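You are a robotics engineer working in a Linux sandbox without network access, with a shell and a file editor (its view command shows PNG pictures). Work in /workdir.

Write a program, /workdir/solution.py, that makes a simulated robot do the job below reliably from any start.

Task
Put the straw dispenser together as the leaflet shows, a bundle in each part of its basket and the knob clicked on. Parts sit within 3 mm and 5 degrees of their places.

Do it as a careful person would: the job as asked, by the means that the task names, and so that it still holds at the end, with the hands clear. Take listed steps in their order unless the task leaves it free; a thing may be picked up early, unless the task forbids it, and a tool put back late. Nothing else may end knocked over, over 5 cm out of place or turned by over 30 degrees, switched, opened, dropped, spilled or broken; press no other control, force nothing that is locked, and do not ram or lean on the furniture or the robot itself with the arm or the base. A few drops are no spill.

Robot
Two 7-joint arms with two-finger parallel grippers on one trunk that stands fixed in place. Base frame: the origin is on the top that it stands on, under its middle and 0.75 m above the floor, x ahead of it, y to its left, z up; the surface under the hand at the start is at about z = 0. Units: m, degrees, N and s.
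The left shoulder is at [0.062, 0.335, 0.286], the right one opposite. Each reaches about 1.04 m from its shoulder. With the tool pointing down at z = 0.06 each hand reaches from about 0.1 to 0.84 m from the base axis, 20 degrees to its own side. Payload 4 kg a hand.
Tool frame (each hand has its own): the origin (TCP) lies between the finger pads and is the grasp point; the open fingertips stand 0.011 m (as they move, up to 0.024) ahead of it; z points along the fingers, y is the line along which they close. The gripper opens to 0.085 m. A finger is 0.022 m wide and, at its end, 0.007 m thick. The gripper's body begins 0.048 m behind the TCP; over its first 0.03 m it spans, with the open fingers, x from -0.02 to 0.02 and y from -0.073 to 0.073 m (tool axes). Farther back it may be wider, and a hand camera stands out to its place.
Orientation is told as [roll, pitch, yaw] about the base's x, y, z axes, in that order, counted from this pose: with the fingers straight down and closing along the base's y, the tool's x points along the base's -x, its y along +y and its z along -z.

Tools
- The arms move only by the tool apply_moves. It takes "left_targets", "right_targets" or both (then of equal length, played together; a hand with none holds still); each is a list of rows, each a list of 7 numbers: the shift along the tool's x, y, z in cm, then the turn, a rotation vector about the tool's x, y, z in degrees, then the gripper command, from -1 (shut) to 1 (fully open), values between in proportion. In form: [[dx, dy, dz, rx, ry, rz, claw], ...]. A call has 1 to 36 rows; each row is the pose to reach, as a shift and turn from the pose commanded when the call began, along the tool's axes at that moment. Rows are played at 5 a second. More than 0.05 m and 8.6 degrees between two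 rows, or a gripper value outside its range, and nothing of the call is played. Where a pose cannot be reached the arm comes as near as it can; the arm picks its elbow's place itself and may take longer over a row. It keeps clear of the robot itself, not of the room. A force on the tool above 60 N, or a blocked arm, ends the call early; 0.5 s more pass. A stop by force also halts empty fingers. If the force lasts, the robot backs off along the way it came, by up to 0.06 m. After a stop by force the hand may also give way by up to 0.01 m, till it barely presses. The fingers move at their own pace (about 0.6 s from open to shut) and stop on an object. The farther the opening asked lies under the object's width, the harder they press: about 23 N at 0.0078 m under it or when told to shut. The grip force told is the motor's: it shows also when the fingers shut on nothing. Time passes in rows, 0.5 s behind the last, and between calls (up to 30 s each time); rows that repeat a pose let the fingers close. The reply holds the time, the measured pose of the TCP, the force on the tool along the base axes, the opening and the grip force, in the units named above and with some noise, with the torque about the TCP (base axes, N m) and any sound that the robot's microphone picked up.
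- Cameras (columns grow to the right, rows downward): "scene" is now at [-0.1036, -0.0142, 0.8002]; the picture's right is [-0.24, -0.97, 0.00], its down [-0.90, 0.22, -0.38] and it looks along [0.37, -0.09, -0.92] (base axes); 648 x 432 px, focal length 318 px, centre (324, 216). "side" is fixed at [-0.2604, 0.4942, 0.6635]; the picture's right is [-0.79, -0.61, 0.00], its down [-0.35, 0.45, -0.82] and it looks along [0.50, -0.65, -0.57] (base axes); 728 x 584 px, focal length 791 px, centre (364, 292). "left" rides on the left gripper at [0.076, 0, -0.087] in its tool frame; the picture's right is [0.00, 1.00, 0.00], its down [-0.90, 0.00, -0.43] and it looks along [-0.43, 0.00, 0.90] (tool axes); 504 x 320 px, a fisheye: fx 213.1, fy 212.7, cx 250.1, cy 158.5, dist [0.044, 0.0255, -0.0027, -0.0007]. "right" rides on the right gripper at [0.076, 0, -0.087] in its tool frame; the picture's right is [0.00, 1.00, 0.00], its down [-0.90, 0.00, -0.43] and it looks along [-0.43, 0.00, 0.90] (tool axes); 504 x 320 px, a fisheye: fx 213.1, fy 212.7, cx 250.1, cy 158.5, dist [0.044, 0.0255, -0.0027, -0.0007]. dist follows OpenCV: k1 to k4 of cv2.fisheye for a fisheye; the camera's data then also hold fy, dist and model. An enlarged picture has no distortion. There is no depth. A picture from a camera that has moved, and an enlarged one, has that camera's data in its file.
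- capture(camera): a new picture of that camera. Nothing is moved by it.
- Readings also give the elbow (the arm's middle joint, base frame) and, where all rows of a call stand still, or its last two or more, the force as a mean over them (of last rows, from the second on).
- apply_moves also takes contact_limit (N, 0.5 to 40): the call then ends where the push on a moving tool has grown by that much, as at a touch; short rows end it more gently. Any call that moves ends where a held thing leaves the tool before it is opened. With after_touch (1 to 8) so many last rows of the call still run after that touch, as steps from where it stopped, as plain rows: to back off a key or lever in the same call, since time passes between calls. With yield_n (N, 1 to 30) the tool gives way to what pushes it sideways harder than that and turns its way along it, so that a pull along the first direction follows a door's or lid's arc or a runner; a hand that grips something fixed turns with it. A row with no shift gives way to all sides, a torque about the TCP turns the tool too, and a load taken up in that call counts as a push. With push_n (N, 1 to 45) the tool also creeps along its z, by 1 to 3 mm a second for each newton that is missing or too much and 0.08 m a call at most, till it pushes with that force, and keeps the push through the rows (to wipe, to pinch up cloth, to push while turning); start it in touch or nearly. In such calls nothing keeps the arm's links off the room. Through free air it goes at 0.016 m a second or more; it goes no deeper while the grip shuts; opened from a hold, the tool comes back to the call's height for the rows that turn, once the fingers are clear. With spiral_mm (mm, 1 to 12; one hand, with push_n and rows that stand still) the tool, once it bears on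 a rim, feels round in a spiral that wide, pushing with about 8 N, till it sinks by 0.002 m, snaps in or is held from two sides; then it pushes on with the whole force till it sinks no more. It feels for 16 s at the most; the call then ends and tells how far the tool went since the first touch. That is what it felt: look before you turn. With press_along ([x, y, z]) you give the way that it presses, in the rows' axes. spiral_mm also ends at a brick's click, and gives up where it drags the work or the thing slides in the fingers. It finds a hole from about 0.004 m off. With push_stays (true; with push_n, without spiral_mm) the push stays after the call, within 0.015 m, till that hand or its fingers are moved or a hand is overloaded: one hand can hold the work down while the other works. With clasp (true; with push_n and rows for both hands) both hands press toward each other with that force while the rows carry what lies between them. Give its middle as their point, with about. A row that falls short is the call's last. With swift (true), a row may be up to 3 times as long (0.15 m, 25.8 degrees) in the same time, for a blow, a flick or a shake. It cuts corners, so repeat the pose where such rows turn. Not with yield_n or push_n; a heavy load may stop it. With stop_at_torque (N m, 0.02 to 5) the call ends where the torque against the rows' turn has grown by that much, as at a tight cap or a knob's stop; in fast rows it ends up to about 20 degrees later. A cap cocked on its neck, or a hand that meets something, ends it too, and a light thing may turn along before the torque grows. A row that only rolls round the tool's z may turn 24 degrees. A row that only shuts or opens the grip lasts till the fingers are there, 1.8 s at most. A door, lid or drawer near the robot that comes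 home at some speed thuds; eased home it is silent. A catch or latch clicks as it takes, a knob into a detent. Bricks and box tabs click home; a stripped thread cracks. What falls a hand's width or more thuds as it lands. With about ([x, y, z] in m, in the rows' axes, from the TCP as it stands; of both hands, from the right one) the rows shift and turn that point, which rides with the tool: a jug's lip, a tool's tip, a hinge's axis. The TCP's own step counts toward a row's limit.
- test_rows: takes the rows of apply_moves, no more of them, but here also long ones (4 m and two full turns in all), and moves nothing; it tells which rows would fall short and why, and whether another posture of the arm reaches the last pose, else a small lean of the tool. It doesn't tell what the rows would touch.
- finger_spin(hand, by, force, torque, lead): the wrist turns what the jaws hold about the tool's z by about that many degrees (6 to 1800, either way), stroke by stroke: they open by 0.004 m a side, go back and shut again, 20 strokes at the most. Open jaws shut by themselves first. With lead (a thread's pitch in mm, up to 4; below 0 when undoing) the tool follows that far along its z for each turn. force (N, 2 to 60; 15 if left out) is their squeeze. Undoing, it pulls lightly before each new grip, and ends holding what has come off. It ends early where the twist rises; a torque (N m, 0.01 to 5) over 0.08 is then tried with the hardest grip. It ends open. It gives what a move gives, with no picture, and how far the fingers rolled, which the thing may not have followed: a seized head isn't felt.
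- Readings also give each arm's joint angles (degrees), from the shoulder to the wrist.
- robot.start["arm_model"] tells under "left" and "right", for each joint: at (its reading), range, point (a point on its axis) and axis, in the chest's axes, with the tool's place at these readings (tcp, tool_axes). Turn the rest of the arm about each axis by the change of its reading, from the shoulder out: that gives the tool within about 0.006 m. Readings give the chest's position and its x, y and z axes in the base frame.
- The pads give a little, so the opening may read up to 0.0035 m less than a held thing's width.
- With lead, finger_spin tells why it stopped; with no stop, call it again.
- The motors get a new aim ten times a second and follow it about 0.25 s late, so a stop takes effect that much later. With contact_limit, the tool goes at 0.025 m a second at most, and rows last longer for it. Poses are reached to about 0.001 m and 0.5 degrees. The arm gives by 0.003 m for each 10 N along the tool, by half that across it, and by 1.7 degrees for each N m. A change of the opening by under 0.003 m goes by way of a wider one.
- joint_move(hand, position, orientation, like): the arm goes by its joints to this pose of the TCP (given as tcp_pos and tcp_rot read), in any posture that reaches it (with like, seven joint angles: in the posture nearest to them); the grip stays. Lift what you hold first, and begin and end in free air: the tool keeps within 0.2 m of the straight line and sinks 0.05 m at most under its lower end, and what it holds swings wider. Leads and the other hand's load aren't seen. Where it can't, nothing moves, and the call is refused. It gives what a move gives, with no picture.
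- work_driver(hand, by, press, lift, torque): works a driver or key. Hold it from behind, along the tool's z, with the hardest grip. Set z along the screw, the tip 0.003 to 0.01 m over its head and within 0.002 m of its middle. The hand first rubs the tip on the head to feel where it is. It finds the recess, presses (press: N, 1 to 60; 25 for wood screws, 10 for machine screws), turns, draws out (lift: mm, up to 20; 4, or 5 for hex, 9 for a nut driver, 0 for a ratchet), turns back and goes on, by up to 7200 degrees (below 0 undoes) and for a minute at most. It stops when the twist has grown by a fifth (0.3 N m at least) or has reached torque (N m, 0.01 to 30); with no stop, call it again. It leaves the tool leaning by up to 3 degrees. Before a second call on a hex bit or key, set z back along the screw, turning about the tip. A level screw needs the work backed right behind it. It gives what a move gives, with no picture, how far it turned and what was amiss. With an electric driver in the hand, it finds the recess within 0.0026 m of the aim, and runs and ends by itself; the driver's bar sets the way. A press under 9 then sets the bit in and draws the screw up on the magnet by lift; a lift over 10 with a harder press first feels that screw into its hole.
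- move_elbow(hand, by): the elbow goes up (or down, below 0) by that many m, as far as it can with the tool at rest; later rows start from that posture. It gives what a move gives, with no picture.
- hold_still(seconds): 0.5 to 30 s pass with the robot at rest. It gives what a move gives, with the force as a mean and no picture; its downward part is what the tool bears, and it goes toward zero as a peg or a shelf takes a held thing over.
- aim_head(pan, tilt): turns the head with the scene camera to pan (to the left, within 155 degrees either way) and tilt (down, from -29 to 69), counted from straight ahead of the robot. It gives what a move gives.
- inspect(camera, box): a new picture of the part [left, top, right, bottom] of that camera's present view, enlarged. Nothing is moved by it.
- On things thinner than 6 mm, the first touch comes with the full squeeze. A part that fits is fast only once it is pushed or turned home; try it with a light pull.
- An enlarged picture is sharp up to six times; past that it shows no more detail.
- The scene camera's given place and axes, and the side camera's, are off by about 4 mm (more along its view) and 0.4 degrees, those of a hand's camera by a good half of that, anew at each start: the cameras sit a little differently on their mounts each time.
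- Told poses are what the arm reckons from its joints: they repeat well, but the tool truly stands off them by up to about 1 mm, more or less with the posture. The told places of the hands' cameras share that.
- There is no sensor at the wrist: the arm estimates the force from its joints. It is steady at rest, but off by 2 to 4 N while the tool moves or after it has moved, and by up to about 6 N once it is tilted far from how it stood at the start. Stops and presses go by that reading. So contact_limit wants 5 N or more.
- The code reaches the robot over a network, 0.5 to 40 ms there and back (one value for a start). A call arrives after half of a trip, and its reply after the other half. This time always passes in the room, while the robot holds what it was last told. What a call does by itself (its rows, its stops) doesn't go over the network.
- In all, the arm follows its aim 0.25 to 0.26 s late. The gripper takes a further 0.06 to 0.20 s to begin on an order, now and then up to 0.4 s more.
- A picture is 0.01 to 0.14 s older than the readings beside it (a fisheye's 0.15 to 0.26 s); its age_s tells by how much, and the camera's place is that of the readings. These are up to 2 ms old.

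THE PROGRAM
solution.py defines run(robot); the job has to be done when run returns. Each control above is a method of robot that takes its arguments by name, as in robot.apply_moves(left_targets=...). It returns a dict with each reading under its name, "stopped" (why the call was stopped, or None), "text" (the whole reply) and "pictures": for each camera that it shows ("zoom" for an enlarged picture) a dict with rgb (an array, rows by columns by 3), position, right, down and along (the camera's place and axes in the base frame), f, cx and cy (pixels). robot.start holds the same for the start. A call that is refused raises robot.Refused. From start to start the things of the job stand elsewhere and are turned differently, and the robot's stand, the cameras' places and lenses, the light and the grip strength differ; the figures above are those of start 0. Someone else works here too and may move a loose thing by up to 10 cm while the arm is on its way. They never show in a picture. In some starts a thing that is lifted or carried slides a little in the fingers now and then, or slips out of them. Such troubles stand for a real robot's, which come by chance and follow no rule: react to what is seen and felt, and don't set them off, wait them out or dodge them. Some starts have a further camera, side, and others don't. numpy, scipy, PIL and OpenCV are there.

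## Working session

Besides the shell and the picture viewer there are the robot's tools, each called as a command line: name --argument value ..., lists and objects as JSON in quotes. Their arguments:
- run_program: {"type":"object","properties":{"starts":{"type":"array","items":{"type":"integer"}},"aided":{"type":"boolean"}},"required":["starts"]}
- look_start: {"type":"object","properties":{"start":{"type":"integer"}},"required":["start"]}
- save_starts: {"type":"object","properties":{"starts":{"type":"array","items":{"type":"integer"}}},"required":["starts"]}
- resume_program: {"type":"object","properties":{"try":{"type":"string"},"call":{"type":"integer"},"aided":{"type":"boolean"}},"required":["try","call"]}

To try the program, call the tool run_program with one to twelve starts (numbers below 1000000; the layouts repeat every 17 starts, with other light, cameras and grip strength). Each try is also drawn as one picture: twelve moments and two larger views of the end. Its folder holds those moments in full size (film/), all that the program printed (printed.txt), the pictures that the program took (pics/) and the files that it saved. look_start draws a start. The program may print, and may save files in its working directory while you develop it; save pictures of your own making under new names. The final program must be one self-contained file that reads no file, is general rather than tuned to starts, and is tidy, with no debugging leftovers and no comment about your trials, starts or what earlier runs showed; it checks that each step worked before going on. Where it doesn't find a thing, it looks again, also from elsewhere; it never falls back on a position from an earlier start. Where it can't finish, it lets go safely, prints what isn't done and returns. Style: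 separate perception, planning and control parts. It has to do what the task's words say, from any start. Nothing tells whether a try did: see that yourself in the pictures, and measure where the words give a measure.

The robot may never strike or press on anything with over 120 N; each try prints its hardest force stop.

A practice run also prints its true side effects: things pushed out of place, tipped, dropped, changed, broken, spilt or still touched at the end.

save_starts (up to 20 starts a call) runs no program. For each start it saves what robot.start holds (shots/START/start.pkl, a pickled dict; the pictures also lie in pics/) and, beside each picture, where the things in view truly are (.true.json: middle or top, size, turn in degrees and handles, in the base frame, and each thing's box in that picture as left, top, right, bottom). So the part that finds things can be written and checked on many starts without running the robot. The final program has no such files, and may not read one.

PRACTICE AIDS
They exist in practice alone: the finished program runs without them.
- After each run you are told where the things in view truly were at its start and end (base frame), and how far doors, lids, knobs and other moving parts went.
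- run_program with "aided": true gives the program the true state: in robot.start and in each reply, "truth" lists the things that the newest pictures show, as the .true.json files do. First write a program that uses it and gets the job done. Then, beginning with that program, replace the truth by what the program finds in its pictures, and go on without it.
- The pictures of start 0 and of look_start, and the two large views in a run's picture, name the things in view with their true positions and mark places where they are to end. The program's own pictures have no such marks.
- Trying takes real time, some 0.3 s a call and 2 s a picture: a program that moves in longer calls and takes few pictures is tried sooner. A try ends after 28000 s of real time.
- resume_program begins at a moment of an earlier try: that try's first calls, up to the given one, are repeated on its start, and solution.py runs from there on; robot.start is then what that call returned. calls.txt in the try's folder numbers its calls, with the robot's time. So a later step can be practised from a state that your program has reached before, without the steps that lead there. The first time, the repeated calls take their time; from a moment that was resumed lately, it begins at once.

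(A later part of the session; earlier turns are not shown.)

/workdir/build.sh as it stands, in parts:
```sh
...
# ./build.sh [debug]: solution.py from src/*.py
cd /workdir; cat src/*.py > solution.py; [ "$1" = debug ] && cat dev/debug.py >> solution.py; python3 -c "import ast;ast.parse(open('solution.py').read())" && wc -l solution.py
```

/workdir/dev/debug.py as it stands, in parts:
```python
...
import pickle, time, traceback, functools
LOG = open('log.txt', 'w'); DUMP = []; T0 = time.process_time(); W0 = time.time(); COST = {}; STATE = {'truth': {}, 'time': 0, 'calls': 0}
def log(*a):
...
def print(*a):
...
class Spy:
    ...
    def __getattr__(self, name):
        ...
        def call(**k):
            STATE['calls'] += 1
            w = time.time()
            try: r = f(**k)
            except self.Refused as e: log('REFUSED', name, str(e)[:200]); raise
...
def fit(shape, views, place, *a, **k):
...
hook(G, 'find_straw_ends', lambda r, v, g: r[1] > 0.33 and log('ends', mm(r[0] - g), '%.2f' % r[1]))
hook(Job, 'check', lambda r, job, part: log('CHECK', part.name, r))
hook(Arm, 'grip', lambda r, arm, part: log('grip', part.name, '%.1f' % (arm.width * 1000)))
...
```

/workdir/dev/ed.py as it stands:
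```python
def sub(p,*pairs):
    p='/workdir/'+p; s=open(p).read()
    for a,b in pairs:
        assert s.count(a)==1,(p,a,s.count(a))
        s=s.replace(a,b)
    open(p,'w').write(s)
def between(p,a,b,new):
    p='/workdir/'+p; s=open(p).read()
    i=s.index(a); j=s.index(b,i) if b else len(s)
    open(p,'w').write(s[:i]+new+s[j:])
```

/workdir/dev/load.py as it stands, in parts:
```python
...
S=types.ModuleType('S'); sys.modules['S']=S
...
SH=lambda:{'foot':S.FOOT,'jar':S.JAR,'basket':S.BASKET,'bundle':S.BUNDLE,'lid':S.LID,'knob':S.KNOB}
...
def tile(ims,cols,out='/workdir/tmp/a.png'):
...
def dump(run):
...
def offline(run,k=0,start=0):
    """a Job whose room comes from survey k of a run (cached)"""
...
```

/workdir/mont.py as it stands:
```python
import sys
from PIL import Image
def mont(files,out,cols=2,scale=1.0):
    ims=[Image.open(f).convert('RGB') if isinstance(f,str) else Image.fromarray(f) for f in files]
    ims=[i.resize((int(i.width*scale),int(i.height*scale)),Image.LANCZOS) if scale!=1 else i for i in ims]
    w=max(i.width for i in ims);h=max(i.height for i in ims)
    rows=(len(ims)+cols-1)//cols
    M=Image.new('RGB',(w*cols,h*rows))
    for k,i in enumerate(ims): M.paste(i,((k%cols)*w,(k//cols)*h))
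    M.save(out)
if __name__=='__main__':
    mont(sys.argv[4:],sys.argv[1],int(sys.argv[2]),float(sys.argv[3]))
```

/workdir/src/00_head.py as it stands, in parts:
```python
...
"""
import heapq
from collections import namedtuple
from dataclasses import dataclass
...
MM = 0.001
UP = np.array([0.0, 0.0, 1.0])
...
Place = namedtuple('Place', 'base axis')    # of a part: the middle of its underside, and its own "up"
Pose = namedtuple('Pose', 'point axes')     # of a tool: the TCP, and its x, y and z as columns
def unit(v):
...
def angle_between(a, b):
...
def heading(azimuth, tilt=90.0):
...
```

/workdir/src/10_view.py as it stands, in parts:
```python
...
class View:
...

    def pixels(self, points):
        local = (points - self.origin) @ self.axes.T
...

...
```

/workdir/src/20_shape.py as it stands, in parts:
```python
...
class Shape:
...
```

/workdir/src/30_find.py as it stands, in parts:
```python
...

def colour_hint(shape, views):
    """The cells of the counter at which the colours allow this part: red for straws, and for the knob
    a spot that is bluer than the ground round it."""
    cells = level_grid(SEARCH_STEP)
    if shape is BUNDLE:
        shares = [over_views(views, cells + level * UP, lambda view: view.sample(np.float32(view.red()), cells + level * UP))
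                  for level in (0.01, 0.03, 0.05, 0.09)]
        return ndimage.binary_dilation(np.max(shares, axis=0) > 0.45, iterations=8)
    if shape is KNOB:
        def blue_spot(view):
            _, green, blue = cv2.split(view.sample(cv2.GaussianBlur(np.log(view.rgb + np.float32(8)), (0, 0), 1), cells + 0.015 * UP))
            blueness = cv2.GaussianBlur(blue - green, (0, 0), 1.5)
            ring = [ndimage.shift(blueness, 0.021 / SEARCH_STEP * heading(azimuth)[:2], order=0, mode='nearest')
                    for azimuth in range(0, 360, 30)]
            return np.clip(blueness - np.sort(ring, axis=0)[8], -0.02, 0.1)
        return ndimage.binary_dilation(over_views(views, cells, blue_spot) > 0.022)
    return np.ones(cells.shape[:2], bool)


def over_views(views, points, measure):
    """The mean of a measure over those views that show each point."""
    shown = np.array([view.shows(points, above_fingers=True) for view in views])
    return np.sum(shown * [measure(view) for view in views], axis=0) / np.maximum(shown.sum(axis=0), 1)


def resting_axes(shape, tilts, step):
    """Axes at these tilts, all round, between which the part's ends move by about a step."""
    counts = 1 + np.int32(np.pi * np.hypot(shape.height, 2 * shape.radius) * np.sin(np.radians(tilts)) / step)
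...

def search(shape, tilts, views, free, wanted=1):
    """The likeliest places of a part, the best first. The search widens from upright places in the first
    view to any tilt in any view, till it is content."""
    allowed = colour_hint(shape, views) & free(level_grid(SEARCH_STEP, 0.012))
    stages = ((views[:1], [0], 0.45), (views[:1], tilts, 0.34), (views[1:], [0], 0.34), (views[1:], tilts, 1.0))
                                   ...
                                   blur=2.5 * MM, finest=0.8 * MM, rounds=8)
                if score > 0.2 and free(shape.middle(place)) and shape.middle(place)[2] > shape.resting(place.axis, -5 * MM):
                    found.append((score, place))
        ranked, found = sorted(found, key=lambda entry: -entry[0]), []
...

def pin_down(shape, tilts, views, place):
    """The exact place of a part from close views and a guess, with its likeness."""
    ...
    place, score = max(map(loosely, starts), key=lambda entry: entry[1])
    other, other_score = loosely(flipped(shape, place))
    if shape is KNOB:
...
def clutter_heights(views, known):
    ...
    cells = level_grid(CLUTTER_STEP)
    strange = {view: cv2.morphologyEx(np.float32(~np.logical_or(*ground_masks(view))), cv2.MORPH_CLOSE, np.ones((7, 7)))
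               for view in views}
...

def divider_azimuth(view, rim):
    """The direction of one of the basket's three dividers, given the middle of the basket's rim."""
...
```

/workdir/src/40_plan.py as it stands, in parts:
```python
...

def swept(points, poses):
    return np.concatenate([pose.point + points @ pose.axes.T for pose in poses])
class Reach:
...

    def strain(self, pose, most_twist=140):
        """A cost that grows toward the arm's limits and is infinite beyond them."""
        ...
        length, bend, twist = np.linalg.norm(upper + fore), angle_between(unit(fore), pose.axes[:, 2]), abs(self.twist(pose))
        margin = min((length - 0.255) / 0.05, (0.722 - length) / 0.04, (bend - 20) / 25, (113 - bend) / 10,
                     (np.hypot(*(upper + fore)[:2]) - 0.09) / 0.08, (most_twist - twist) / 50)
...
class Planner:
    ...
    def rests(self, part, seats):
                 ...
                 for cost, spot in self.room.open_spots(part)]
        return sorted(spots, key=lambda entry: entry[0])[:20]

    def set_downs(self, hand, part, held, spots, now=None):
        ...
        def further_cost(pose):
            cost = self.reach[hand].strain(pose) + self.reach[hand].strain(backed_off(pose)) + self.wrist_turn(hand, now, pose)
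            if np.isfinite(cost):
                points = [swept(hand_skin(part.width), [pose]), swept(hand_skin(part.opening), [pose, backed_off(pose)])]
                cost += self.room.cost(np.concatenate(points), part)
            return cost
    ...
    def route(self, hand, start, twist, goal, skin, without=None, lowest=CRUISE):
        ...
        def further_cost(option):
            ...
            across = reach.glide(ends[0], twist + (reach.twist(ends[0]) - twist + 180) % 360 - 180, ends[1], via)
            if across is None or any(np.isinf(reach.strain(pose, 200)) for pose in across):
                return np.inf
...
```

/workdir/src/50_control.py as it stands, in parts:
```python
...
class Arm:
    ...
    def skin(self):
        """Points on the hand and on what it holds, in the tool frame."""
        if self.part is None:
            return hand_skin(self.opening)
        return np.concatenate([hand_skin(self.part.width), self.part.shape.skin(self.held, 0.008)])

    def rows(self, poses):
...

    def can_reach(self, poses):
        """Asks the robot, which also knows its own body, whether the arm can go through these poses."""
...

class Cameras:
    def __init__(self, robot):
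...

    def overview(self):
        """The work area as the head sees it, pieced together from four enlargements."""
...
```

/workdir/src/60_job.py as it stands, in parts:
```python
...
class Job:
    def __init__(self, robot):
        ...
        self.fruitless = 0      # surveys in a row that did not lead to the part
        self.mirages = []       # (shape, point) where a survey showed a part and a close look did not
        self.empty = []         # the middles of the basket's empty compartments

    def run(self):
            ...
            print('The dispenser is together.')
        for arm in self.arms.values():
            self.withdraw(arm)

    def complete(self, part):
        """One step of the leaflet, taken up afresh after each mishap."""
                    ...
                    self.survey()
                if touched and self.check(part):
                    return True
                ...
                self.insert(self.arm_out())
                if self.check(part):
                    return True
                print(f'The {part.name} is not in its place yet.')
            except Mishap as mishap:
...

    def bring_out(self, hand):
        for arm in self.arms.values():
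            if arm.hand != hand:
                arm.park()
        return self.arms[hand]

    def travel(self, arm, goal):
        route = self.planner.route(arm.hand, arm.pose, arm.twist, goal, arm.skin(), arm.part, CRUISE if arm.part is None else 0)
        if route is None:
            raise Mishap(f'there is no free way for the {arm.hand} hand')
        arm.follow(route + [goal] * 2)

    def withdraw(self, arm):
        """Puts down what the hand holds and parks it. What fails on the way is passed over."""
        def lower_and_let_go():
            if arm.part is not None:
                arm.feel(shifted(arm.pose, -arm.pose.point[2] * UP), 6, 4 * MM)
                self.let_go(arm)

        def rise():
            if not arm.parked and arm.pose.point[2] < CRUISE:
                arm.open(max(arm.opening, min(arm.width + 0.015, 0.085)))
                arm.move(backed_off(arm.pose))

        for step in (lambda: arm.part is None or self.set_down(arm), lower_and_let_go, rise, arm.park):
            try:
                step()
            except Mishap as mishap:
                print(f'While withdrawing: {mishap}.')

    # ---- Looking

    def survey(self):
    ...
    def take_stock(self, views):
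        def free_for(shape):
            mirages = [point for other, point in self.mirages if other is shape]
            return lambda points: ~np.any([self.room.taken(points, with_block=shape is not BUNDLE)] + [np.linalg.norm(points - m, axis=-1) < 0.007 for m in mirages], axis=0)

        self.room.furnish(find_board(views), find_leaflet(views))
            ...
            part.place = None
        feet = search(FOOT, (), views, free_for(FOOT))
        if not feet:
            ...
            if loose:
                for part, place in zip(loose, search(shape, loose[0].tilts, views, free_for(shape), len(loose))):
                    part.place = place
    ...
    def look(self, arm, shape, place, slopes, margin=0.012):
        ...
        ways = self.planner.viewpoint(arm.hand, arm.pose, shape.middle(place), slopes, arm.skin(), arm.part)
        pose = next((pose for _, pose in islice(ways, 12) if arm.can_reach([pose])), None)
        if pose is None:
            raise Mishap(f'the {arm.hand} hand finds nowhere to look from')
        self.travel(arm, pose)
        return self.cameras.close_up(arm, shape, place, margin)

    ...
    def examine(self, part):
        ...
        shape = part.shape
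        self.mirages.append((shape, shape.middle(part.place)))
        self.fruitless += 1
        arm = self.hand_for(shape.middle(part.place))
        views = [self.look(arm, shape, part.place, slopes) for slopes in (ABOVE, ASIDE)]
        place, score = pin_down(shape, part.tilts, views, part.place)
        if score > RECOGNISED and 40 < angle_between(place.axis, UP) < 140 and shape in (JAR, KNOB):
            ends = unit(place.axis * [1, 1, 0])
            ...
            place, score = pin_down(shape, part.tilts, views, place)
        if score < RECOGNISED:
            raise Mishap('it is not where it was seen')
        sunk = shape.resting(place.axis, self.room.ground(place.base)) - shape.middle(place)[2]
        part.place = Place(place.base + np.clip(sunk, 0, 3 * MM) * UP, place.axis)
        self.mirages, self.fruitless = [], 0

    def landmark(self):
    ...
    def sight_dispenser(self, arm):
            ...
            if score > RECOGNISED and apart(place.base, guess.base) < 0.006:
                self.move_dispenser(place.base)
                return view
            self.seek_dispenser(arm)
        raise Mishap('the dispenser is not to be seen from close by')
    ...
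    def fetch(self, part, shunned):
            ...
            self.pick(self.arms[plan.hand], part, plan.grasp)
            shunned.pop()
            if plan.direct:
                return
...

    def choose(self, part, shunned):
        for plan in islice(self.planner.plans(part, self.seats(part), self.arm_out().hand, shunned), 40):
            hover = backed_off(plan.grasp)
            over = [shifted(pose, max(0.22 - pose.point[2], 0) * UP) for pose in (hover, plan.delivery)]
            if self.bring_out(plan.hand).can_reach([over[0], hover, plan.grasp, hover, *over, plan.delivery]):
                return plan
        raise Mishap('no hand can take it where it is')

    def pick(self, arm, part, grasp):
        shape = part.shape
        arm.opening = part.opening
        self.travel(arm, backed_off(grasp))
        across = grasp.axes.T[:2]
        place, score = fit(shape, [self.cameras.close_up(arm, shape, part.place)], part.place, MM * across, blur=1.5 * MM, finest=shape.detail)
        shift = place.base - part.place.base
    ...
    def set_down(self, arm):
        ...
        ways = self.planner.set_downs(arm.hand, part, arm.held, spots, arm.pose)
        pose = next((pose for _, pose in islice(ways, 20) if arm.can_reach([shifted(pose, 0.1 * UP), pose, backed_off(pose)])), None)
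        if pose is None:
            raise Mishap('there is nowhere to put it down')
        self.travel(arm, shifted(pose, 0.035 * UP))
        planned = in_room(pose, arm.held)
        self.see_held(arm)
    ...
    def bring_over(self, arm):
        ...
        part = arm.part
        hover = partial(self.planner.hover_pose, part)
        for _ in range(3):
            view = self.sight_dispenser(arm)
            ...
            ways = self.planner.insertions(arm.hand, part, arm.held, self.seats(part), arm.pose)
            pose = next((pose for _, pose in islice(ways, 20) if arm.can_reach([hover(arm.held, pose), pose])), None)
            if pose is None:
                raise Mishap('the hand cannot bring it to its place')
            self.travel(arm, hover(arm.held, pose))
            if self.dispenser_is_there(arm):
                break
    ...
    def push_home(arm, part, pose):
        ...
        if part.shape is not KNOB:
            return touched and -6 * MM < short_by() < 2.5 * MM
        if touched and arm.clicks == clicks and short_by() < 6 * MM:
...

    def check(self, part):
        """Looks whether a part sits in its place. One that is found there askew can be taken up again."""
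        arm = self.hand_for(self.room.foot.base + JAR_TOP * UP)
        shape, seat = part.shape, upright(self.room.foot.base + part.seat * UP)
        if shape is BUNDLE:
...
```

View /workdir/tmp/a.png

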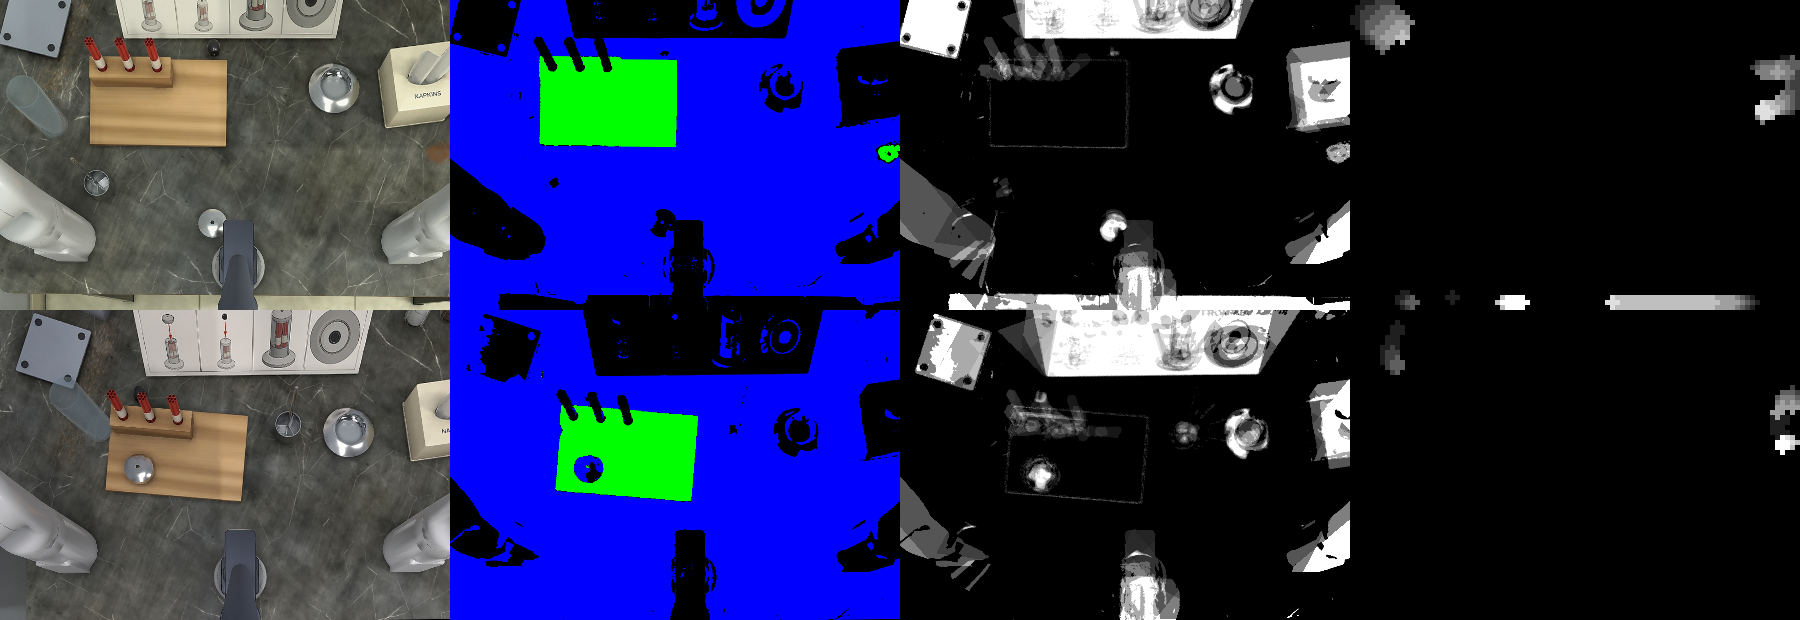

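```bash
cd /workdir; python3 - <<'E'
exec(open('dev/ed.py').read())
sub('src/00_head.py',("import heapq\n","import copy\nimport heapq\n"))
sub('src/10_view.py',("    def pixels(self, points):",'''    def shifted(self, shift):
        other = copy.copy(self)
        other.origin = self.origin + shift
        return other

    def pixels(self, points):'''))
between('src/30_find.py',"def colour_hint","def over_views",'''def colour_hint(shape, views):
    """The cells of the counter at which the colours allow this part: red for straws, and for the knob
    a dark spot that is bluer than the ground round it."""
    cells = level_grid(SEARCH_STEP)
    if shape is BUNDLE:
        shares = [over_views(views, points, lambda view: view.sample(np.float32(view.red()), points))
                  for points in (cells + level * UP for level in (0.01, 0.03, 0.05, 0.09))]
        return ndimage.binary_dilation(np.max(shares, axis=0) > 0.45, iterations=8)
    if shape is KNOB:
        def ring(image, radius):
            """For each cell, the value that three quarters of a ring round it stay under."""
            around = [ndimage.shift(image, radius / SEARCH_STEP * heading(azimuth)[:2], order=1, mode='nearest')
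                      for azimuth in range(0, 360, 30)]
            return np.sort(around, axis=0)[8]

        def dark_blue_spot(view):
            _, green, blue = cv2.split(view.sample(cv2.GaussianBlur(np.log(view.rgb + np.float32(8)), (0, 0), 1), centres))
            blueness = cv2.GaussianBlur(blue - green, (0, 0), 1.5)
            counter = np.percentile(green[view.shows(centres, above_fingers=True)], 35)
            return np.clip(blueness - ring(blueness, 0.021), -0.02, 0.1) * (ring(green, 0.009) < counter + 0.45)

        centres = cells + 0.015 * UP
        return ndimage.binary_dilation(over_views(views, centres, dark_blue_spot) > 0.02)
    return np.ones(cells.shape[:2], bool)


''')
sub('src/30_find.py',('''def search(shape, tilts, views, free, wanted=1):
    """The likeliest places of a part, the best first. The search widens from upright places in the first
    view to any tilt in any view, till it is content."""
    allowed = colour_hint(shape, views) & free(level_grid(SEARCH_STEP, 0.012))''','''def search(shape, tilts, views, trust, wanted=1):
    """The likeliest places of a part, the best first. Trust tells for points, from 0 to 1, whether its middle may
    be there. The search widens from upright places in the first view to any tilt in any view, till it is content."""
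    allowed = colour_hint(shape, views) & (trust(level_grid(SEARCH_STEP, 0.012)) > 0)'''),
("""                if score > 0.2 and free(shape.middle(place)) and shape.middle(place)[2] > shape.resting(place.axis, -5 * MM):
                    found.append((score, place))""","""                middle = shape.middle(place)
                if score > 0.2 and trust(middle) > 0 and middle[2] > shape.resting(place.axis, -5 * MM):
                    found.append((score * trust(middle), place))"""))
between('src/30_find.py',"def pin_down","    other, other_score = loosely",'''def aligned(shape, views, place):
    """The views, each shifted by the little that its told place is off, so that they agree on the part."""
    fits = (fit(shape, [view], place, 0.7 * MM * axes_around(unit(place.base - view.origin)).T[:2], blur=1.2 * MM, rounds=6)
            for view in views)
    return [view.shifted(place.base - seen.base) for view, (seen, _) in zip(views, fits)]


def likely_turns(shape, tilts, views, middle, count=4):
    """The axes at which a squat part near this point suits the views best, each view at its own best shift."""
    axes = np.array(resting_axes(shape, [0, *tilts], 3 * MM))
    offsets = grid(*[np.arange(-6, 6.1, 1.5) * MM] * 2)
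    scores = np.zeros(len(axes))
    for view in views:
        middles = middle + offsets @ axes_around(unit(middle - view.origin)).T[:2]
        scores += [likeness(shape, [view], middles, np.tile(axis, (len(middles), 1)), MM, 2).max() for axis in axes]
    chosen = []
    for axis in axes[np.argsort(-scores)]:
        if all(abs(axis @ other) < 0.94 for other in chosen):
            chosen.append(axis)
    return chosen[:count]


def pin_down(shape, tilts, views, place):
    """The exact place of a part from close views and a guess, with its likeness."""
    def loosely(start):
        swings = axes_around(start.axis).T[:2]
        start, _ = fit(shape, views, start, 3 * MM * np.eye(3), 4 * swings, blur=3 * MM, finest=MM, rounds=10)
        agreeing = aligned(shape, views, start)
        return *fit(shape, agreeing, start, 0.6 * MM * np.eye(3), 2 * swings, blur=MM, finest=shape.detail, rounds=10), agreeing

    starts = [place]
    if shape.height < 3 * shape.radius:
        middle = shape.middle(place)
        starts += [Place(middle - 0.5 * shape.height * axis, axis) for axis in likely_turns(shape, tilts, views, middle)]
    place, score, views = max(map(loosely, starts), key=lambda entry: entry[1])
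''')
sub('src/30_find.py',("    other, other_score = loosely(flipped(shape, place))","    other, other_score, _ = loosely(flipped(shape, place))"))
between('src/30_find.py',"    strange = {view","def divider_azimuth",'''    strange = {view: np.float32(ndimage.binary_fill_holes(~np.logical_or(*ground_masks(view)))) for view in views}
    heights, standing = np.zeros(cells.shape[:2]), ~known(cells)
    for level in np.arange(0, 0.16, 0.02):
        points = cells + level * UP
        standing &= over_views(views, points, lambda view: view.sample(strange[view], points)) > 0.7
        heights[standing] = level + 0.02
    return ndimage.grey_dilation(ndimage.grey_erosion(heights, 3), 5)


''')
E
cat > tmp/t7.py <<'E'
exec(open('/workdir/dev/load.py').read())
rows=[]
for run in ('015_start3','015_start7','015_start0'):
    job=offline(run,0); V=[d for d in dump(run) if d['tag']=='survey'][0]['views']
    H=S.clutter_heights(V,S.partial(job.room.taken,margin=0.012))
    img=np.uint8(np.clip(H/0.16*255,0,255))[::-1,::-1]; img=cv2.resize(img,None,fx=5,fy=5,interpolation=cv2.INTER_NEAREST)
    G=S.level_grid(0.002); top=V[0].sample(V[0].rgb,G)[::-1,::-1][:img.shape[0],:img.shape[1]]; img=img[:top.shape[0],:top.shape[1]]
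    k=cv2.resize(np.uint8(S.colour_hint(S.KNOB,V))[::-1,::-1]*255,img.shape[::-1],interpolation=cv2.INTER_NEAREST)
    rows.append(np.hstack([top[...,::-1],cv2.cvtColor(img,cv2.COLOR_GRAY2BGR),cv2.cvtColor(k,cv2.COLOR_GRAY2BGR)]))
cv2.imwrite('/workdir/tmp/a.png',np.vstack(rows))
for run in ('015_start3','015_start7','015_start15'):
  for d in dump(run):
    if d['tag']=='pin' and (d['shape']=='knob' or d['score']<0.45):
        sh=SH()[d['shape']]; tl=[p.tilts for p in S.parts_in_order() if p.shape is sh][0]; t=time.time()
        pl,sc=S.pin_down(sh,tl,d['views'],S.Place(*d['guess']))
        T=[x for x in d['truth'] if x['name'].endswith(d['shape'])]; e=min([sh.middle(pl)-x['centre'] for x in T],key=np.linalg.norm) if T else np.zeros(3)
        print(run,d['call'],d['shape'],len(d['views']),'old %.2f new %.2f'%(d['score'],sc),e*1000,pl.axis,d['place'][1],'%.1fs'%(time.time()-t))
E
python3 tmp/t7.py
```

```text
015_start3 75 jar 2 old 0.40 new 0.55 [2.38 0.11 1.98] [0. 0. 1.] [0. 0. 1.] 0.5s
015_start3 107 basket 2 old 0.24 new 0.17 [  94.77 -635.18  -51.92] [-0.98 -0.09 -0.15] [-0.98 -0.14 -0.16] 0.6s
015_start3 136 basket 2 old 0.25 new 0.40 [283.31 -33.41 -52.22] [ 0.98 -0.01 -0.17] [ 0.99 -0.01 -0.17] 0.3s
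015_start3 209 bundle 2 old 0.42 new 0.48 [0.53 1.07 1.56] [0. 0. 1.] [0. 0. 1.] 0.9s
015_start3 247 bundle 2 old 0.45 new 0.48 [-1.01 -0.61  0.74] [ 0.01 -0.01  1.  ] [ 0.01 -0.01  1.  ] 0.8s
015_start3 282 bundle 2 old 0.40 new 0.44 [-0.42 -1.26  2.65] [0.01 0.02 1.  ] [0. 0. 1.] 0.9s
015_start3 353 knob 2 old 0.35 new 0.65 [-1.8  -0.91 -0.14] [ 0.99  0.14 -0.04] [ 0.11 -0.98  0.18] 1.0s
015_start3 359 knob 4 old 0.23 new 0.58 [-1.9  -0.99 -0.09] [ 0.99  0.13 -0.04] [ 0.05 -0.98  0.21] 1.3s
015_start3 392 knob 2 old 0.34 new 0.47 [ -8.41 317.61  -6.31] [ 0.24  0.96 -0.12] [ 0.97 -0.25 -0.06] 0.6s
015_start3 398 knob 4 old 0.23 new 0.36 [ -6.49 317.96  -1.13] [ 0.22  0.97 -0.1 ] [ 0.24  0.97 -0.11] 1.3s
015_start3 425 knob 2 old 0.48 new 0.62 [-2.09 -1.01  0.37] [ 0.99  0.13 -0.  ] [ 0.99  0.13 -0.  ] 0.7s
015_start3 432 knob 4 old 0.37 new 0.59 [-1.63 -0.71  1.46] [ 0.99  0.14 -0.01] [ 0.99  0.14 -0.01] 1.3s
015_start3 474 knob 2 old 0.36 new 0.29 [ 80.07 282.67  -3.81] [ 0.91 -0.24  0.33] [-0.25 -0.94  0.25] 0.7s
015_start3 480 knob 4 old 0.24 new 0.35 [ 78.42 282.94  -1.93] [-0.97  0.25 -0.06] [ 0.24  0.97 -0.02] 1.2s
015_start3 511 knob 2 old 0.29 new 0.39 [-15.41 304.08  -1.48] [-0.24 -0.94  0.26] [-0.97  0.25  0.06] 0.6s
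015_start3 538 knob 2 old 0.54 new 0.63 [-0.73 -2.09  1.09] [ 0.93  0.36 -0.02] [-0.93 -0.37 -0.  ] 0.6s
015_start3 545 knob 4 old 0.40 new 0.61 [-0.37 -1.57  0.11] [ 0.93  0.36 -0.02] [ 0.93  0.36 -0.02] 1.3s
015_start3 589 knob 2 old 0.48 new 0.57 [-1.26 -1.28  1.72] [-1.   -0.06  0.  ] [-1.   -0.07 -0.03] 0.7s
015_start3 596 knob 4 old 0.35 new 0.60 [-0.28 -0.87  0.15] [ 1.    0.06 -0.01] [1.   0.04 0.03] 1.3s
015_start3 621 knob 2 old 0.55 new 0.67 [ 0.3  -0.36  2.04] [ 1.   -0.   -0.01] [-1.    0.   -0.02] 0.6s
015_start3 627 knob 4 old 0.45 new 0.66 [ 0.31 -0.23  0.95] [ 1.    0.   -0.01] [ 1.   -0.   -0.01] 1.2s
015_start3 651 knob 2 old 0.54 new 0.67 [ 0.96 -0.08  1.6 ] [ 1.    0.01 -0.01] [ 1.    0.01 -0.01] 0.6s
015_start3 657 knob 4 old 0.41 new 0.64 [ 1.09 -0.8   1.76] [ 1.    0.01 -0.01] [ 1.   -0.   -0.02] 1.2s
015_start3 680 knob 2 old 0.49 new 0.73 [ 2.39 -0.41  2.51] [ 1.    0.02 -0.04] [ 1.   -0.02  0.07] 0.7s
015_start3 686 knob 4 old 0.33 new 0.65 [1.69 0.51 0.57] [ 1.    0.01 -0.01] [ 1.    0.01 -0.04] 1.3s
015_start7 42 jar 2 old 0.42 new 0.46 [ 0.2  -0.42  0.37] [0.01 0.16 0.99] [0.01 0.16 0.99] 0.4s
015_start7 73 jar 2 old 0.45 new 0.52 [-0.82 -0.55  1.1 ] [0. 0. 1.] [0. 0. 1.] 0.4s
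015_start7 262 knob 2 old 0.37 new 0.37 [ 24.57 137.23  -2.98] [-0.31 -0.95  0.04] [-0.31 -0.95  0.04] 0.6s
015_start7 268 knob 4 old 0.29 new 0.42 [ 24.59 138.18  -2.9 ] [ 0.95 -0.31 -0.04] [ 0.95 -0.3  -0.06] 1.2s
015_start7 297 knob 2 old 0.54 new 0.54 [-0.59 -1.27  0.27] [ 1.    0.01 -0.04] [ 1.    0.01 -0.04] 0.7s
015_start7 303 knob 4 old 0.40 new 0.54 [-0.31 -1.04  0.06] [ 1.    0.01 -0.02] [ 1.    0.   -0.05] 1.3s
015_start7 329 knob 2 old 0.70 new 0.75 [-1.07  0.92  0.28] [ 0.51 -0.86 -0.02] [ 0.51 -0.86  0.  ] 0.7s
015_start7 335 knob 4 old 0.57 new 0.67 [-0.94  0.82  0.18] [ 0.51 -0.86 -0.01] [ 0.5  -0.86 -0.  ] 1.3s
015_start7 364 knob 2 old 0.61 new 0.76 [-0.84  0.45 -0.41] [0. 0. 1.] [0. 0. 1.] 0.7s
015_start7 395 knob 2 old 0.64 new 0.80 [-1.1  -0.16  0.11] [0. 0. 1.] [0. 0. 1.] 1.2s
015_start15 202 bundle 2 old 0.44 new 0.44 [-0.37  0.94 -1.6 ] [0. 0. 1.] [0. 0. 1.] 0.8s
015_start15 277 knob 2 old 0.70 new 0.72 [ 0.52 -0.48 -2.77] [0. 0. 1.] [0. 0. 1.] 0.6s
015_start15 307 knob 2 old 0.85 new 0.84 [-0.41 -0.7  -1.93] [0. 0. 1.] [0. 0. 1.] 0.7s
```

View /workdir/tmp/a.png

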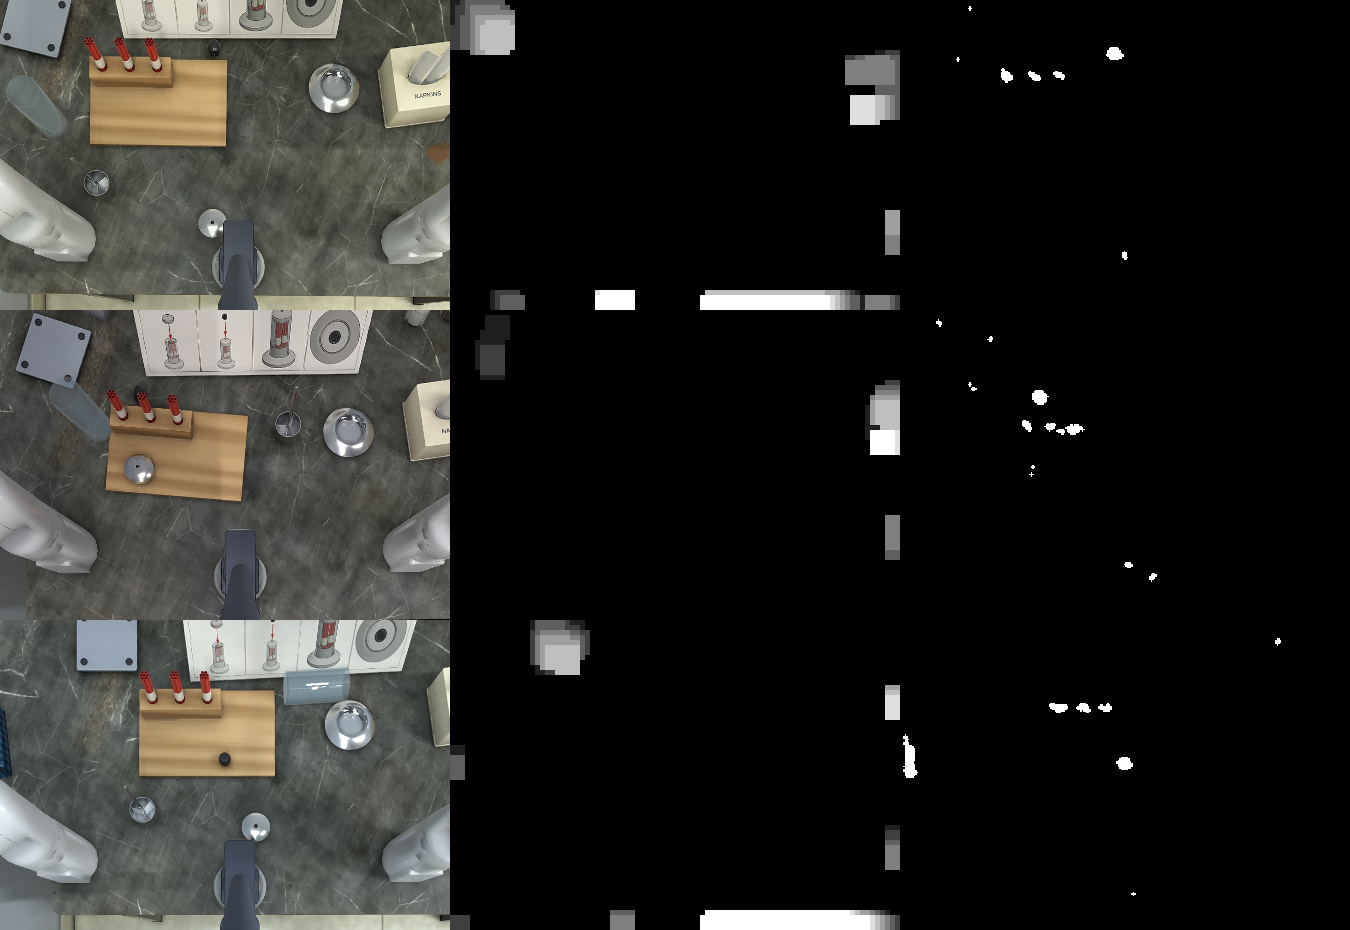

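```bash
cd /workdir; python3 - <<'E'
exec(open('dev/ed.py').read())
sub('src/30_find.py',('''    """The cells of the counter at which the colours allow this part: red for straws, and for the knob
    a dark spot that is bluer than the ground round it."""''','''    """For each cell of the counter, from 0 to 1, how well the colours suit this part: red for straws, and
    for the knob a dark spot that is bluer than the ground round it."""'''),
("        return ndimage.binary_dilation(np.max(shares, axis=0) > 0.45, iterations=8)","        return 1.0 * ndimage.binary_dilation(np.max(shares, axis=0) > 0.45, iterations=8)"),
("""        return ndimage.binary_dilation(over_views(views, centres, dark_blue_spot) > 0.02)
    return np.ones(cells.shape[:2], bool)""","""        strength = ndimage.maximum_filter(over_views(views, centres, dark_blue_spot), 3)
        return np.minimum(strength / 0.05, 1) * (strength > 0.015)
    return np.ones(cells.shape[:2])"""),
("    allowed = colour_hint(shape, views) & (trust(level_grid(SEARCH_STEP, 0.012)) > 0)\n","""    hint, corner = colour_hint(shape, views), np.array(WORK_AREA)[:, 0]
    allowed = hint * trust(level_grid(SEARCH_STEP, 0.012)) > 0
"""),
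("""                if score > 0.2 and trust(middle) > 0 and middle[2] > shape.resting(place.axis, -5 * MM):
                    found.append((score * trust(middle), place))""","""                weight = trust(middle) * ndimage.map_coordinates(hint, (middle[:2] - corner)[:, None] / SEARCH_STEP, order=1)[0]
                if score > 0.18 and weight > 0 and middle[2] > shape.resting(place.axis, -5 * MM):
                    found.append((score * weight, place))"""))

# ---- planner
sub('src/40_plan.py',
("    def strain(self, pose, most_twist=140):","    def strain(self, pose, most_twist=140, least_bend=24):"),
("(bend - 20) / 25","(bend - least_bend) / 20"),
("reach.strain(pose, 200)","reach.strain(pose, 200, 12)"),
("""        return sorted(spots, key=lambda entry: entry[0])[:20]
""","""        spread = []
        for cost, spot in sorted(spots, key=lambda entry: entry[0]):
            if np.isfinite(cost) and all(apart(spot, other) > 0.05 for _, other in spread):
                spread.append((cost, spot))
        return spread[:20]

    def righting_strain(self, part, place):
        \"\"\"How hard the arms would find it to take a lying part aslant, in order to stand it up.\"\"\"
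        if place.axis[2] > 0.5:
            return 0.0
        top = unit(place.axis * [1, 1, 0])
        along, y = -unit(0.7 * top + UP), np.cross(top, UP)
        pose = Pose(part.shape.middle(place), np.column_stack([np.cross(y, along), y, along]))
        return min(1.0, *(reach.strain(pose) + reach.strain(backed_off(pose)) for reach in self.reach.values()))
"""),
("""            cost = self.reach[hand].strain(pose) + self.reach[hand].strain(backed_off(pose)) + self.wrist_turn(hand, now, pose)
            if np.isfinite(cost):
""","""            cost = self.reach[hand].strain(pose) + self.reach[hand].strain(backed_off(pose)) + self.wrist_turn(hand, now, pose)
            if np.isfinite(cost):
                cost += 3 * self.righting_strain(part, in_room(pose, held))
"""))

# ---- control
between('src/50_control.py',"    def can_reach","class Cameras",'''    def can_follow(self, *legs):
        """Asks the robot, which also knows its own body, whether the arm can go along these lists of poses."""
        stride = max(7, sum(map(len, legs)) // (35 - len(legs)) + 1)
        rows = self.rows([pose for leg in legs for pose in leg[::-stride][::-1]])
        try:
            return 'would fall short' not in self.robot.test_rows(**{f'{self.hand}_targets': rows})['text']
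        except self.robot.Refused:
            return True

    def parking_pose(self):
        return self.reach.pose(np.array(PARKING[self.hand]), -UP, float(np.clip(self.twist, -90, 90)))

    def park(self):
        """Takes the arm by its joints to its parking place and into its usual posture. Returns whether it got there."""
        if self.pose.point[2] < 0.33:
            self.move(shifted(self.pose, (0.335 - self.pose.point[2]) * UP))
        pose = self.parking_pose()
        angles = Rotation.from_matrix(pose.axes @ FINGERS_DOWN).as_euler('xyz', degrees=True)
        try:
            self.read(self.robot.joint_move(hand=self.hand, position=pose.point.tolist(), orientation=angles.tolist(),
                                            like=[float(angle) for angle in self.reach.joints(pose)]))
        except self.robot.Refused:
            pass
        self.parked = np.linalg.norm(self.pose.point - pose.point) < 0.02
        return self.parked


''')
sub('src/50_control.py',("    def overview(self):",'''    def lower(self, view, by):
        """Notes that the camera of a view sat lower than was thought."""
        self.mounts[view.camera][:3] -= view.told_axes @ (by * UP)
        view.correct(self.mounts[view.camera])

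    def overview(self):'''))

# ---- job
between('src/60_job.py',"    def bring_out","    def withdraw",'''    def bring_out(self, hand):
        for arm in self.arms.values():
            if arm.hand != hand:
                self.park(arm)
        return self.arms[hand]

    def park(self, arm):
        """Takes an arm aside, clear of the other one and of the pictures."""
        if not arm.parked and not arm.park():
            self.travel(arm, arm.parking_pose())
            arm.park()
            arm.parked = True

    def route(self, arm, goal):
        return self.planner.route(arm.hand, arm.pose, arm.twist, goal, arm.skin(), arm.part, CRUISE if arm.part is None else 0)

    def travel(self, arm, goal):
        route = self.route(arm, goal)
        if route is None:
            raise Mishap(f'there is no free way for the {arm.hand} hand')
        arm.follow(route + [goal] * 2)

    def approach(self, arm, ways, before, what):
        """Takes the best of the (cost, pose) that the arm can get to, and goes to the pose before it."""
        for _, pose in islice(ways, 16):
            route = self.route(arm, before(pose))
            if route is not None and arm.can_follow(route, [pose]):
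                arm.follow(route + [before(pose)] * 2)
                return pose
        raise Mishap(f'the {arm.hand} hand finds no way to {what}')

''')
sub('src/60_job.py',("lower_and_let_go, rise, arm.park):","lower_and_let_go, rise, lambda: self.park(arm)):"),
("""        for arm in self.arms.values():
            arm.park()
        if self.surveys == 0:
            self.robot.aim_head""","""        for arm in self.arms.values():
            self.park(arm)
        if self.surveys == 0:
            self.robot.aim_head"""),
("""        def free_for(shape):
            mirages = [point for other, point in self.mirages if other is shape]
            return lambda points: ~np.any([self.room.taken(points, with_block=shape is not BUNDLE)] + [np.linalg.norm(points - m, axis=-1) < 0.007 for m in mirages], axis=0)
""","""        def trust(shape, points):
            letdowns = sum(np.linalg.norm(points - point, axis=-1) < 0.015 for other, point in self.letdowns if other is shape)
            return ~self.room.taken(points, with_block=shape is not BUNDLE) * 0.6 ** letdowns
"""),
("search(FOOT, (), views, free_for(FOOT))","search(FOOT, (), views, partial(trust, FOOT))"),
("views, free_for(shape), len(loose))","views, partial(trust, shape), len(loose))"),
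("        self.mirages = []       # (shape, point) where a survey showed a part and a close look did not\n","        self.letdowns = []      # (shape, point) where a survey showed a part that then was not to be had\n"),
("""        pose = next((pose for _, pose in islice(ways, 12) if arm.can_reach([pose])), None)
        if pose is None:
            raise Mishap(f'the {arm.hand} hand finds nowhere to look from')
        self.travel(arm, pose)
""","""        self.approach(arm, ways, lambda pose: pose, 'look at it')
"""),
("""        self.mirages.append((shape, shape.middle(part.place)))
        self.fruitless += 1
        arm = self.hand_for(shape.middle(part.place))
""","""        convincing = max((0.36 if shape in (JAR, BUNDLE) else 0.5) - 0.04 * self.fruitless, RECOGNISED)
        self.letdowns.append((shape, shape.middle(part.place)))
        self.fruitless += 1
        arm = self.hand_for(shape.middle(part.place))
"""),
("        if score > RECOGNISED and 40 <","        if score > convincing and 40 <"),
("""        if score < RECOGNISED:
            raise Mishap('it is not where it was seen')""","""        if score < convincing:
            raise Mishap('it is not where it was seen')"""),
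("np.clip(sunk, 0, 3 * MM) * UP, place.axis)\n        self.mirages, self.fruitless = [], 0\n","np.clip(sunk, -3 * MM, 3 * MM) * UP, place.axis)\n"),
("""                self.move_dispenser(place.base)
                return view""","""                self.move_dispenser(place.base)
                self.cameras.lower(view, np.clip(place.base[2] - guess.base[2], -2.5 * MM, 2.5 * MM))
                return view"""),
("""            shunned.pop()
""","""            self.letdowns, self.fruitless = [], 0
"""),
("""                if touched and self.check(part):""","""                if touched and self.check(self.hand_for(self.room.foot.base + JAR_TOP * UP), part):"""),
("""                if self.check(part):
                    return True
                print""","""                if self.check(self.arm_out(), part):
                    return True
                print"""),
("    def check(self, part):","    def check(self, arm, part):"),
("        arm = self.hand_for(self.room.foot.base + JAR_TOP * UP)\n        shape, seat","        shape, seat"),
("""        pose = next((pose for _, pose in islice(ways, 20) if arm.can_reach([shifted(pose, 0.1 * UP), pose, backed_off(pose)])), None)
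        if pose is None:
            raise Mishap('there is nowhere to put it down')
        self.travel(arm, shifted(pose, 0.035 * UP))
""","""        pose = self.approach(arm, ways, lambda pose: shifted(pose, 0.035 * UP), 'put it down')
"""),
("""            pose = next((pose for _, pose in islice(ways, 20) if arm.can_reach([hover(arm.held, pose), pose])), None)
            if pose is None:
                raise Mishap('the hand cannot bring it to its place')
            self.travel(arm, hover(arm.held, pose))
""","""            pose = self.approach(arm, ways, partial(self.planner.hover_pose, part, arm.held), 'put it in')
"""),
("        hover = partial(self.planner.hover_pose, part)\n",""),
("-6 * MM < short_by() < 2.5 * MM","-6 * MM < short_by() < 3 * MM"))
between('src/60_job.py',"    def choose","    def pick",'''    def choose(self, part, shunned):
        """The best plan that the arm can follow both to the part and on from there."""
        for plan in islice(self.planner.plans(part, self.seats(part), self.arm_out().hand, shunned), 40):
            arm, before = self.bring_out(plan.hand), backed_off(plan.grasp)
            arm.opening = part.opening
            held = in_tool(plan.grasp, part.place)
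            over = self.planner.hover_pose(part, held, plan.delivery) if plan.direct else shifted(plan.delivery, 0.035 * UP)
            there = self.route(arm, before)
            onward = self.planner.route(arm.hand, before, arm.reach.twist(before), over, laden_skin(part, held), part, 0)
            if there and onward and arm.can_follow(there, [plan.grasp], [before], onward, [plan.delivery]):
                return plan
        raise Mishap('no hand can take it where it is')

''')
sub('src/60_job.py',("        arm.opening = part.opening\n        self.travel(arm, backed_off(grasp))","        self.travel(arm, backed_off(grasp))"))
sub('src/40_plan.py',("def swept(points, poses):",'''def laden_skin(part, held):
    return np.concatenate([hand_skin(part.width), part.shape.skin(held, 0.008)])


def swept(points, poses):'''))
sub('src/50_control.py',("""        if self.part is None:
            return hand_skin(self.opening)
        return np.concatenate([hand_skin(self.part.width), self.part.shape.skin(self.held, 0.008)])
""","""        return hand_skin(self.opening) if self.part is None else laden_skin(self.part, self.held)
"""))
sub('dev/debug.py',("lambda r, job, part: log('CHECK'","lambda r, job, arm, part: log('CHECK'"),
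("            STATE['calls'] += 1\n","            STATE['calls'] += 1\n            if STATE['time'] > CAP: raise RuntimeError('debug cap')\n"),
("LOG = open(","CAP = 1000; LOG = open("))
E
./build.sh debug
cat > tmp/t5.py <<'E'
exec(open('/workdir/dev/load.py').read())
import os
for f in glob.glob('/workdir/tmp/room_*'): os.remove(f)
def show(job,part,n=3):
    P=job.planner; t=time.time()
    for plan in S.islice(P.plans(part,job.seats(part),'left',[]),n):
        held=S.in_tool(plan.grasp,part.place); end=S.in_room(plan.delivery,held)
        print('  ',part.name,plan.hand,plan.direct,'tilt %.0f slant %.0f'%(S.angle_between(plan.grasp.axes[:,2],-S.UP),S.angle_between(held.axis,-S.UP)),'cost %.2f'%P.grasp_cost(part,plan.grasp),'->',end.base,end.axis,'%.1fs'%(time.time()-t))
        if n==1: return end
for run,k,i in (('015_start0',0,0),('015_start0',4,0),('015_start3',0,6),('015_start7',0,6)):
    job=offline(run,k); part=job.parts[i]; print(run,part.place)
    if i==6: part.place=S.Place(np.array([0.424,0.05,0.012]),np.array([0.99,0.14,0])) if '3' in run[-1] else S.Place(np.array([0.354,0.197,0.012]),np.array([1.,0,0]))
    for p in job.parts[:i]: p.seated=True
    job.move_dispenser(job.room.foot.base)
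    for _ in range(3):
        part.place=show(job,part,1)
        if part.place.axis[2]>0.9: break
E
python3 tmp/t5.py
```

```text
1748 solution.py
015_start0 Place(base=array([ 0.39, -0.21,  0.03]), axis=array([-0.07,  1.  , -0.  ]))
   jar right False tilt 33 slant 60 cost 0.09 -> [0.18 0.33 0.  ] [-0.  0.  1.] 14.0s
015_start0 Place(base=array([ 0.24, -0.13,  0.03]), axis=array([-0.5 , -0.86,  0.01]))
   jar left False tilt 33 slant 60 cost 0.00 -> [0.27 0.12 0.01] [0. 0. 1.] 16.3s
015_start3 Place(base=array([ 0.44,  0.05, -0.  ]), axis=array([-0.11, -0.01,  0.99]))
   knob left False tilt 45 slant 135 cost 0.16 -> [ 0.23 -0.15  0.01] [ 1. -0.  0.] 10.4s
   knob left False tilt 30 slant 120 cost 0.00 -> [ 0.23 -0.15  0.01] [1. 0. 0.] 11.7s
   knob left False tilt 30 slant 120 cost 0.00 -> [ 0.23 -0.15  0.01] [1. 0. 0.] 12.3s
015_start7 Place(base=array([0.36, 0.21, 0.01]), axis=array([ 0.05, -0.99, -0.15]))
   knob right False tilt 30 slant 120 cost 0.59 -> [ 0.34 -0.08  0.01] [-0.5  -0.87  0.  ] 8.3s
   knob left False tilt 30 slant 120 cost 0.00 -> [ 0.17 -0.15  0.01] [1. 0. 0.] 11.7s
   knob left False tilt 30 slant 120 cost 0.00 -> [ 0.17 -0.15  0.01] [1. 0. 0.] 12.1s
```

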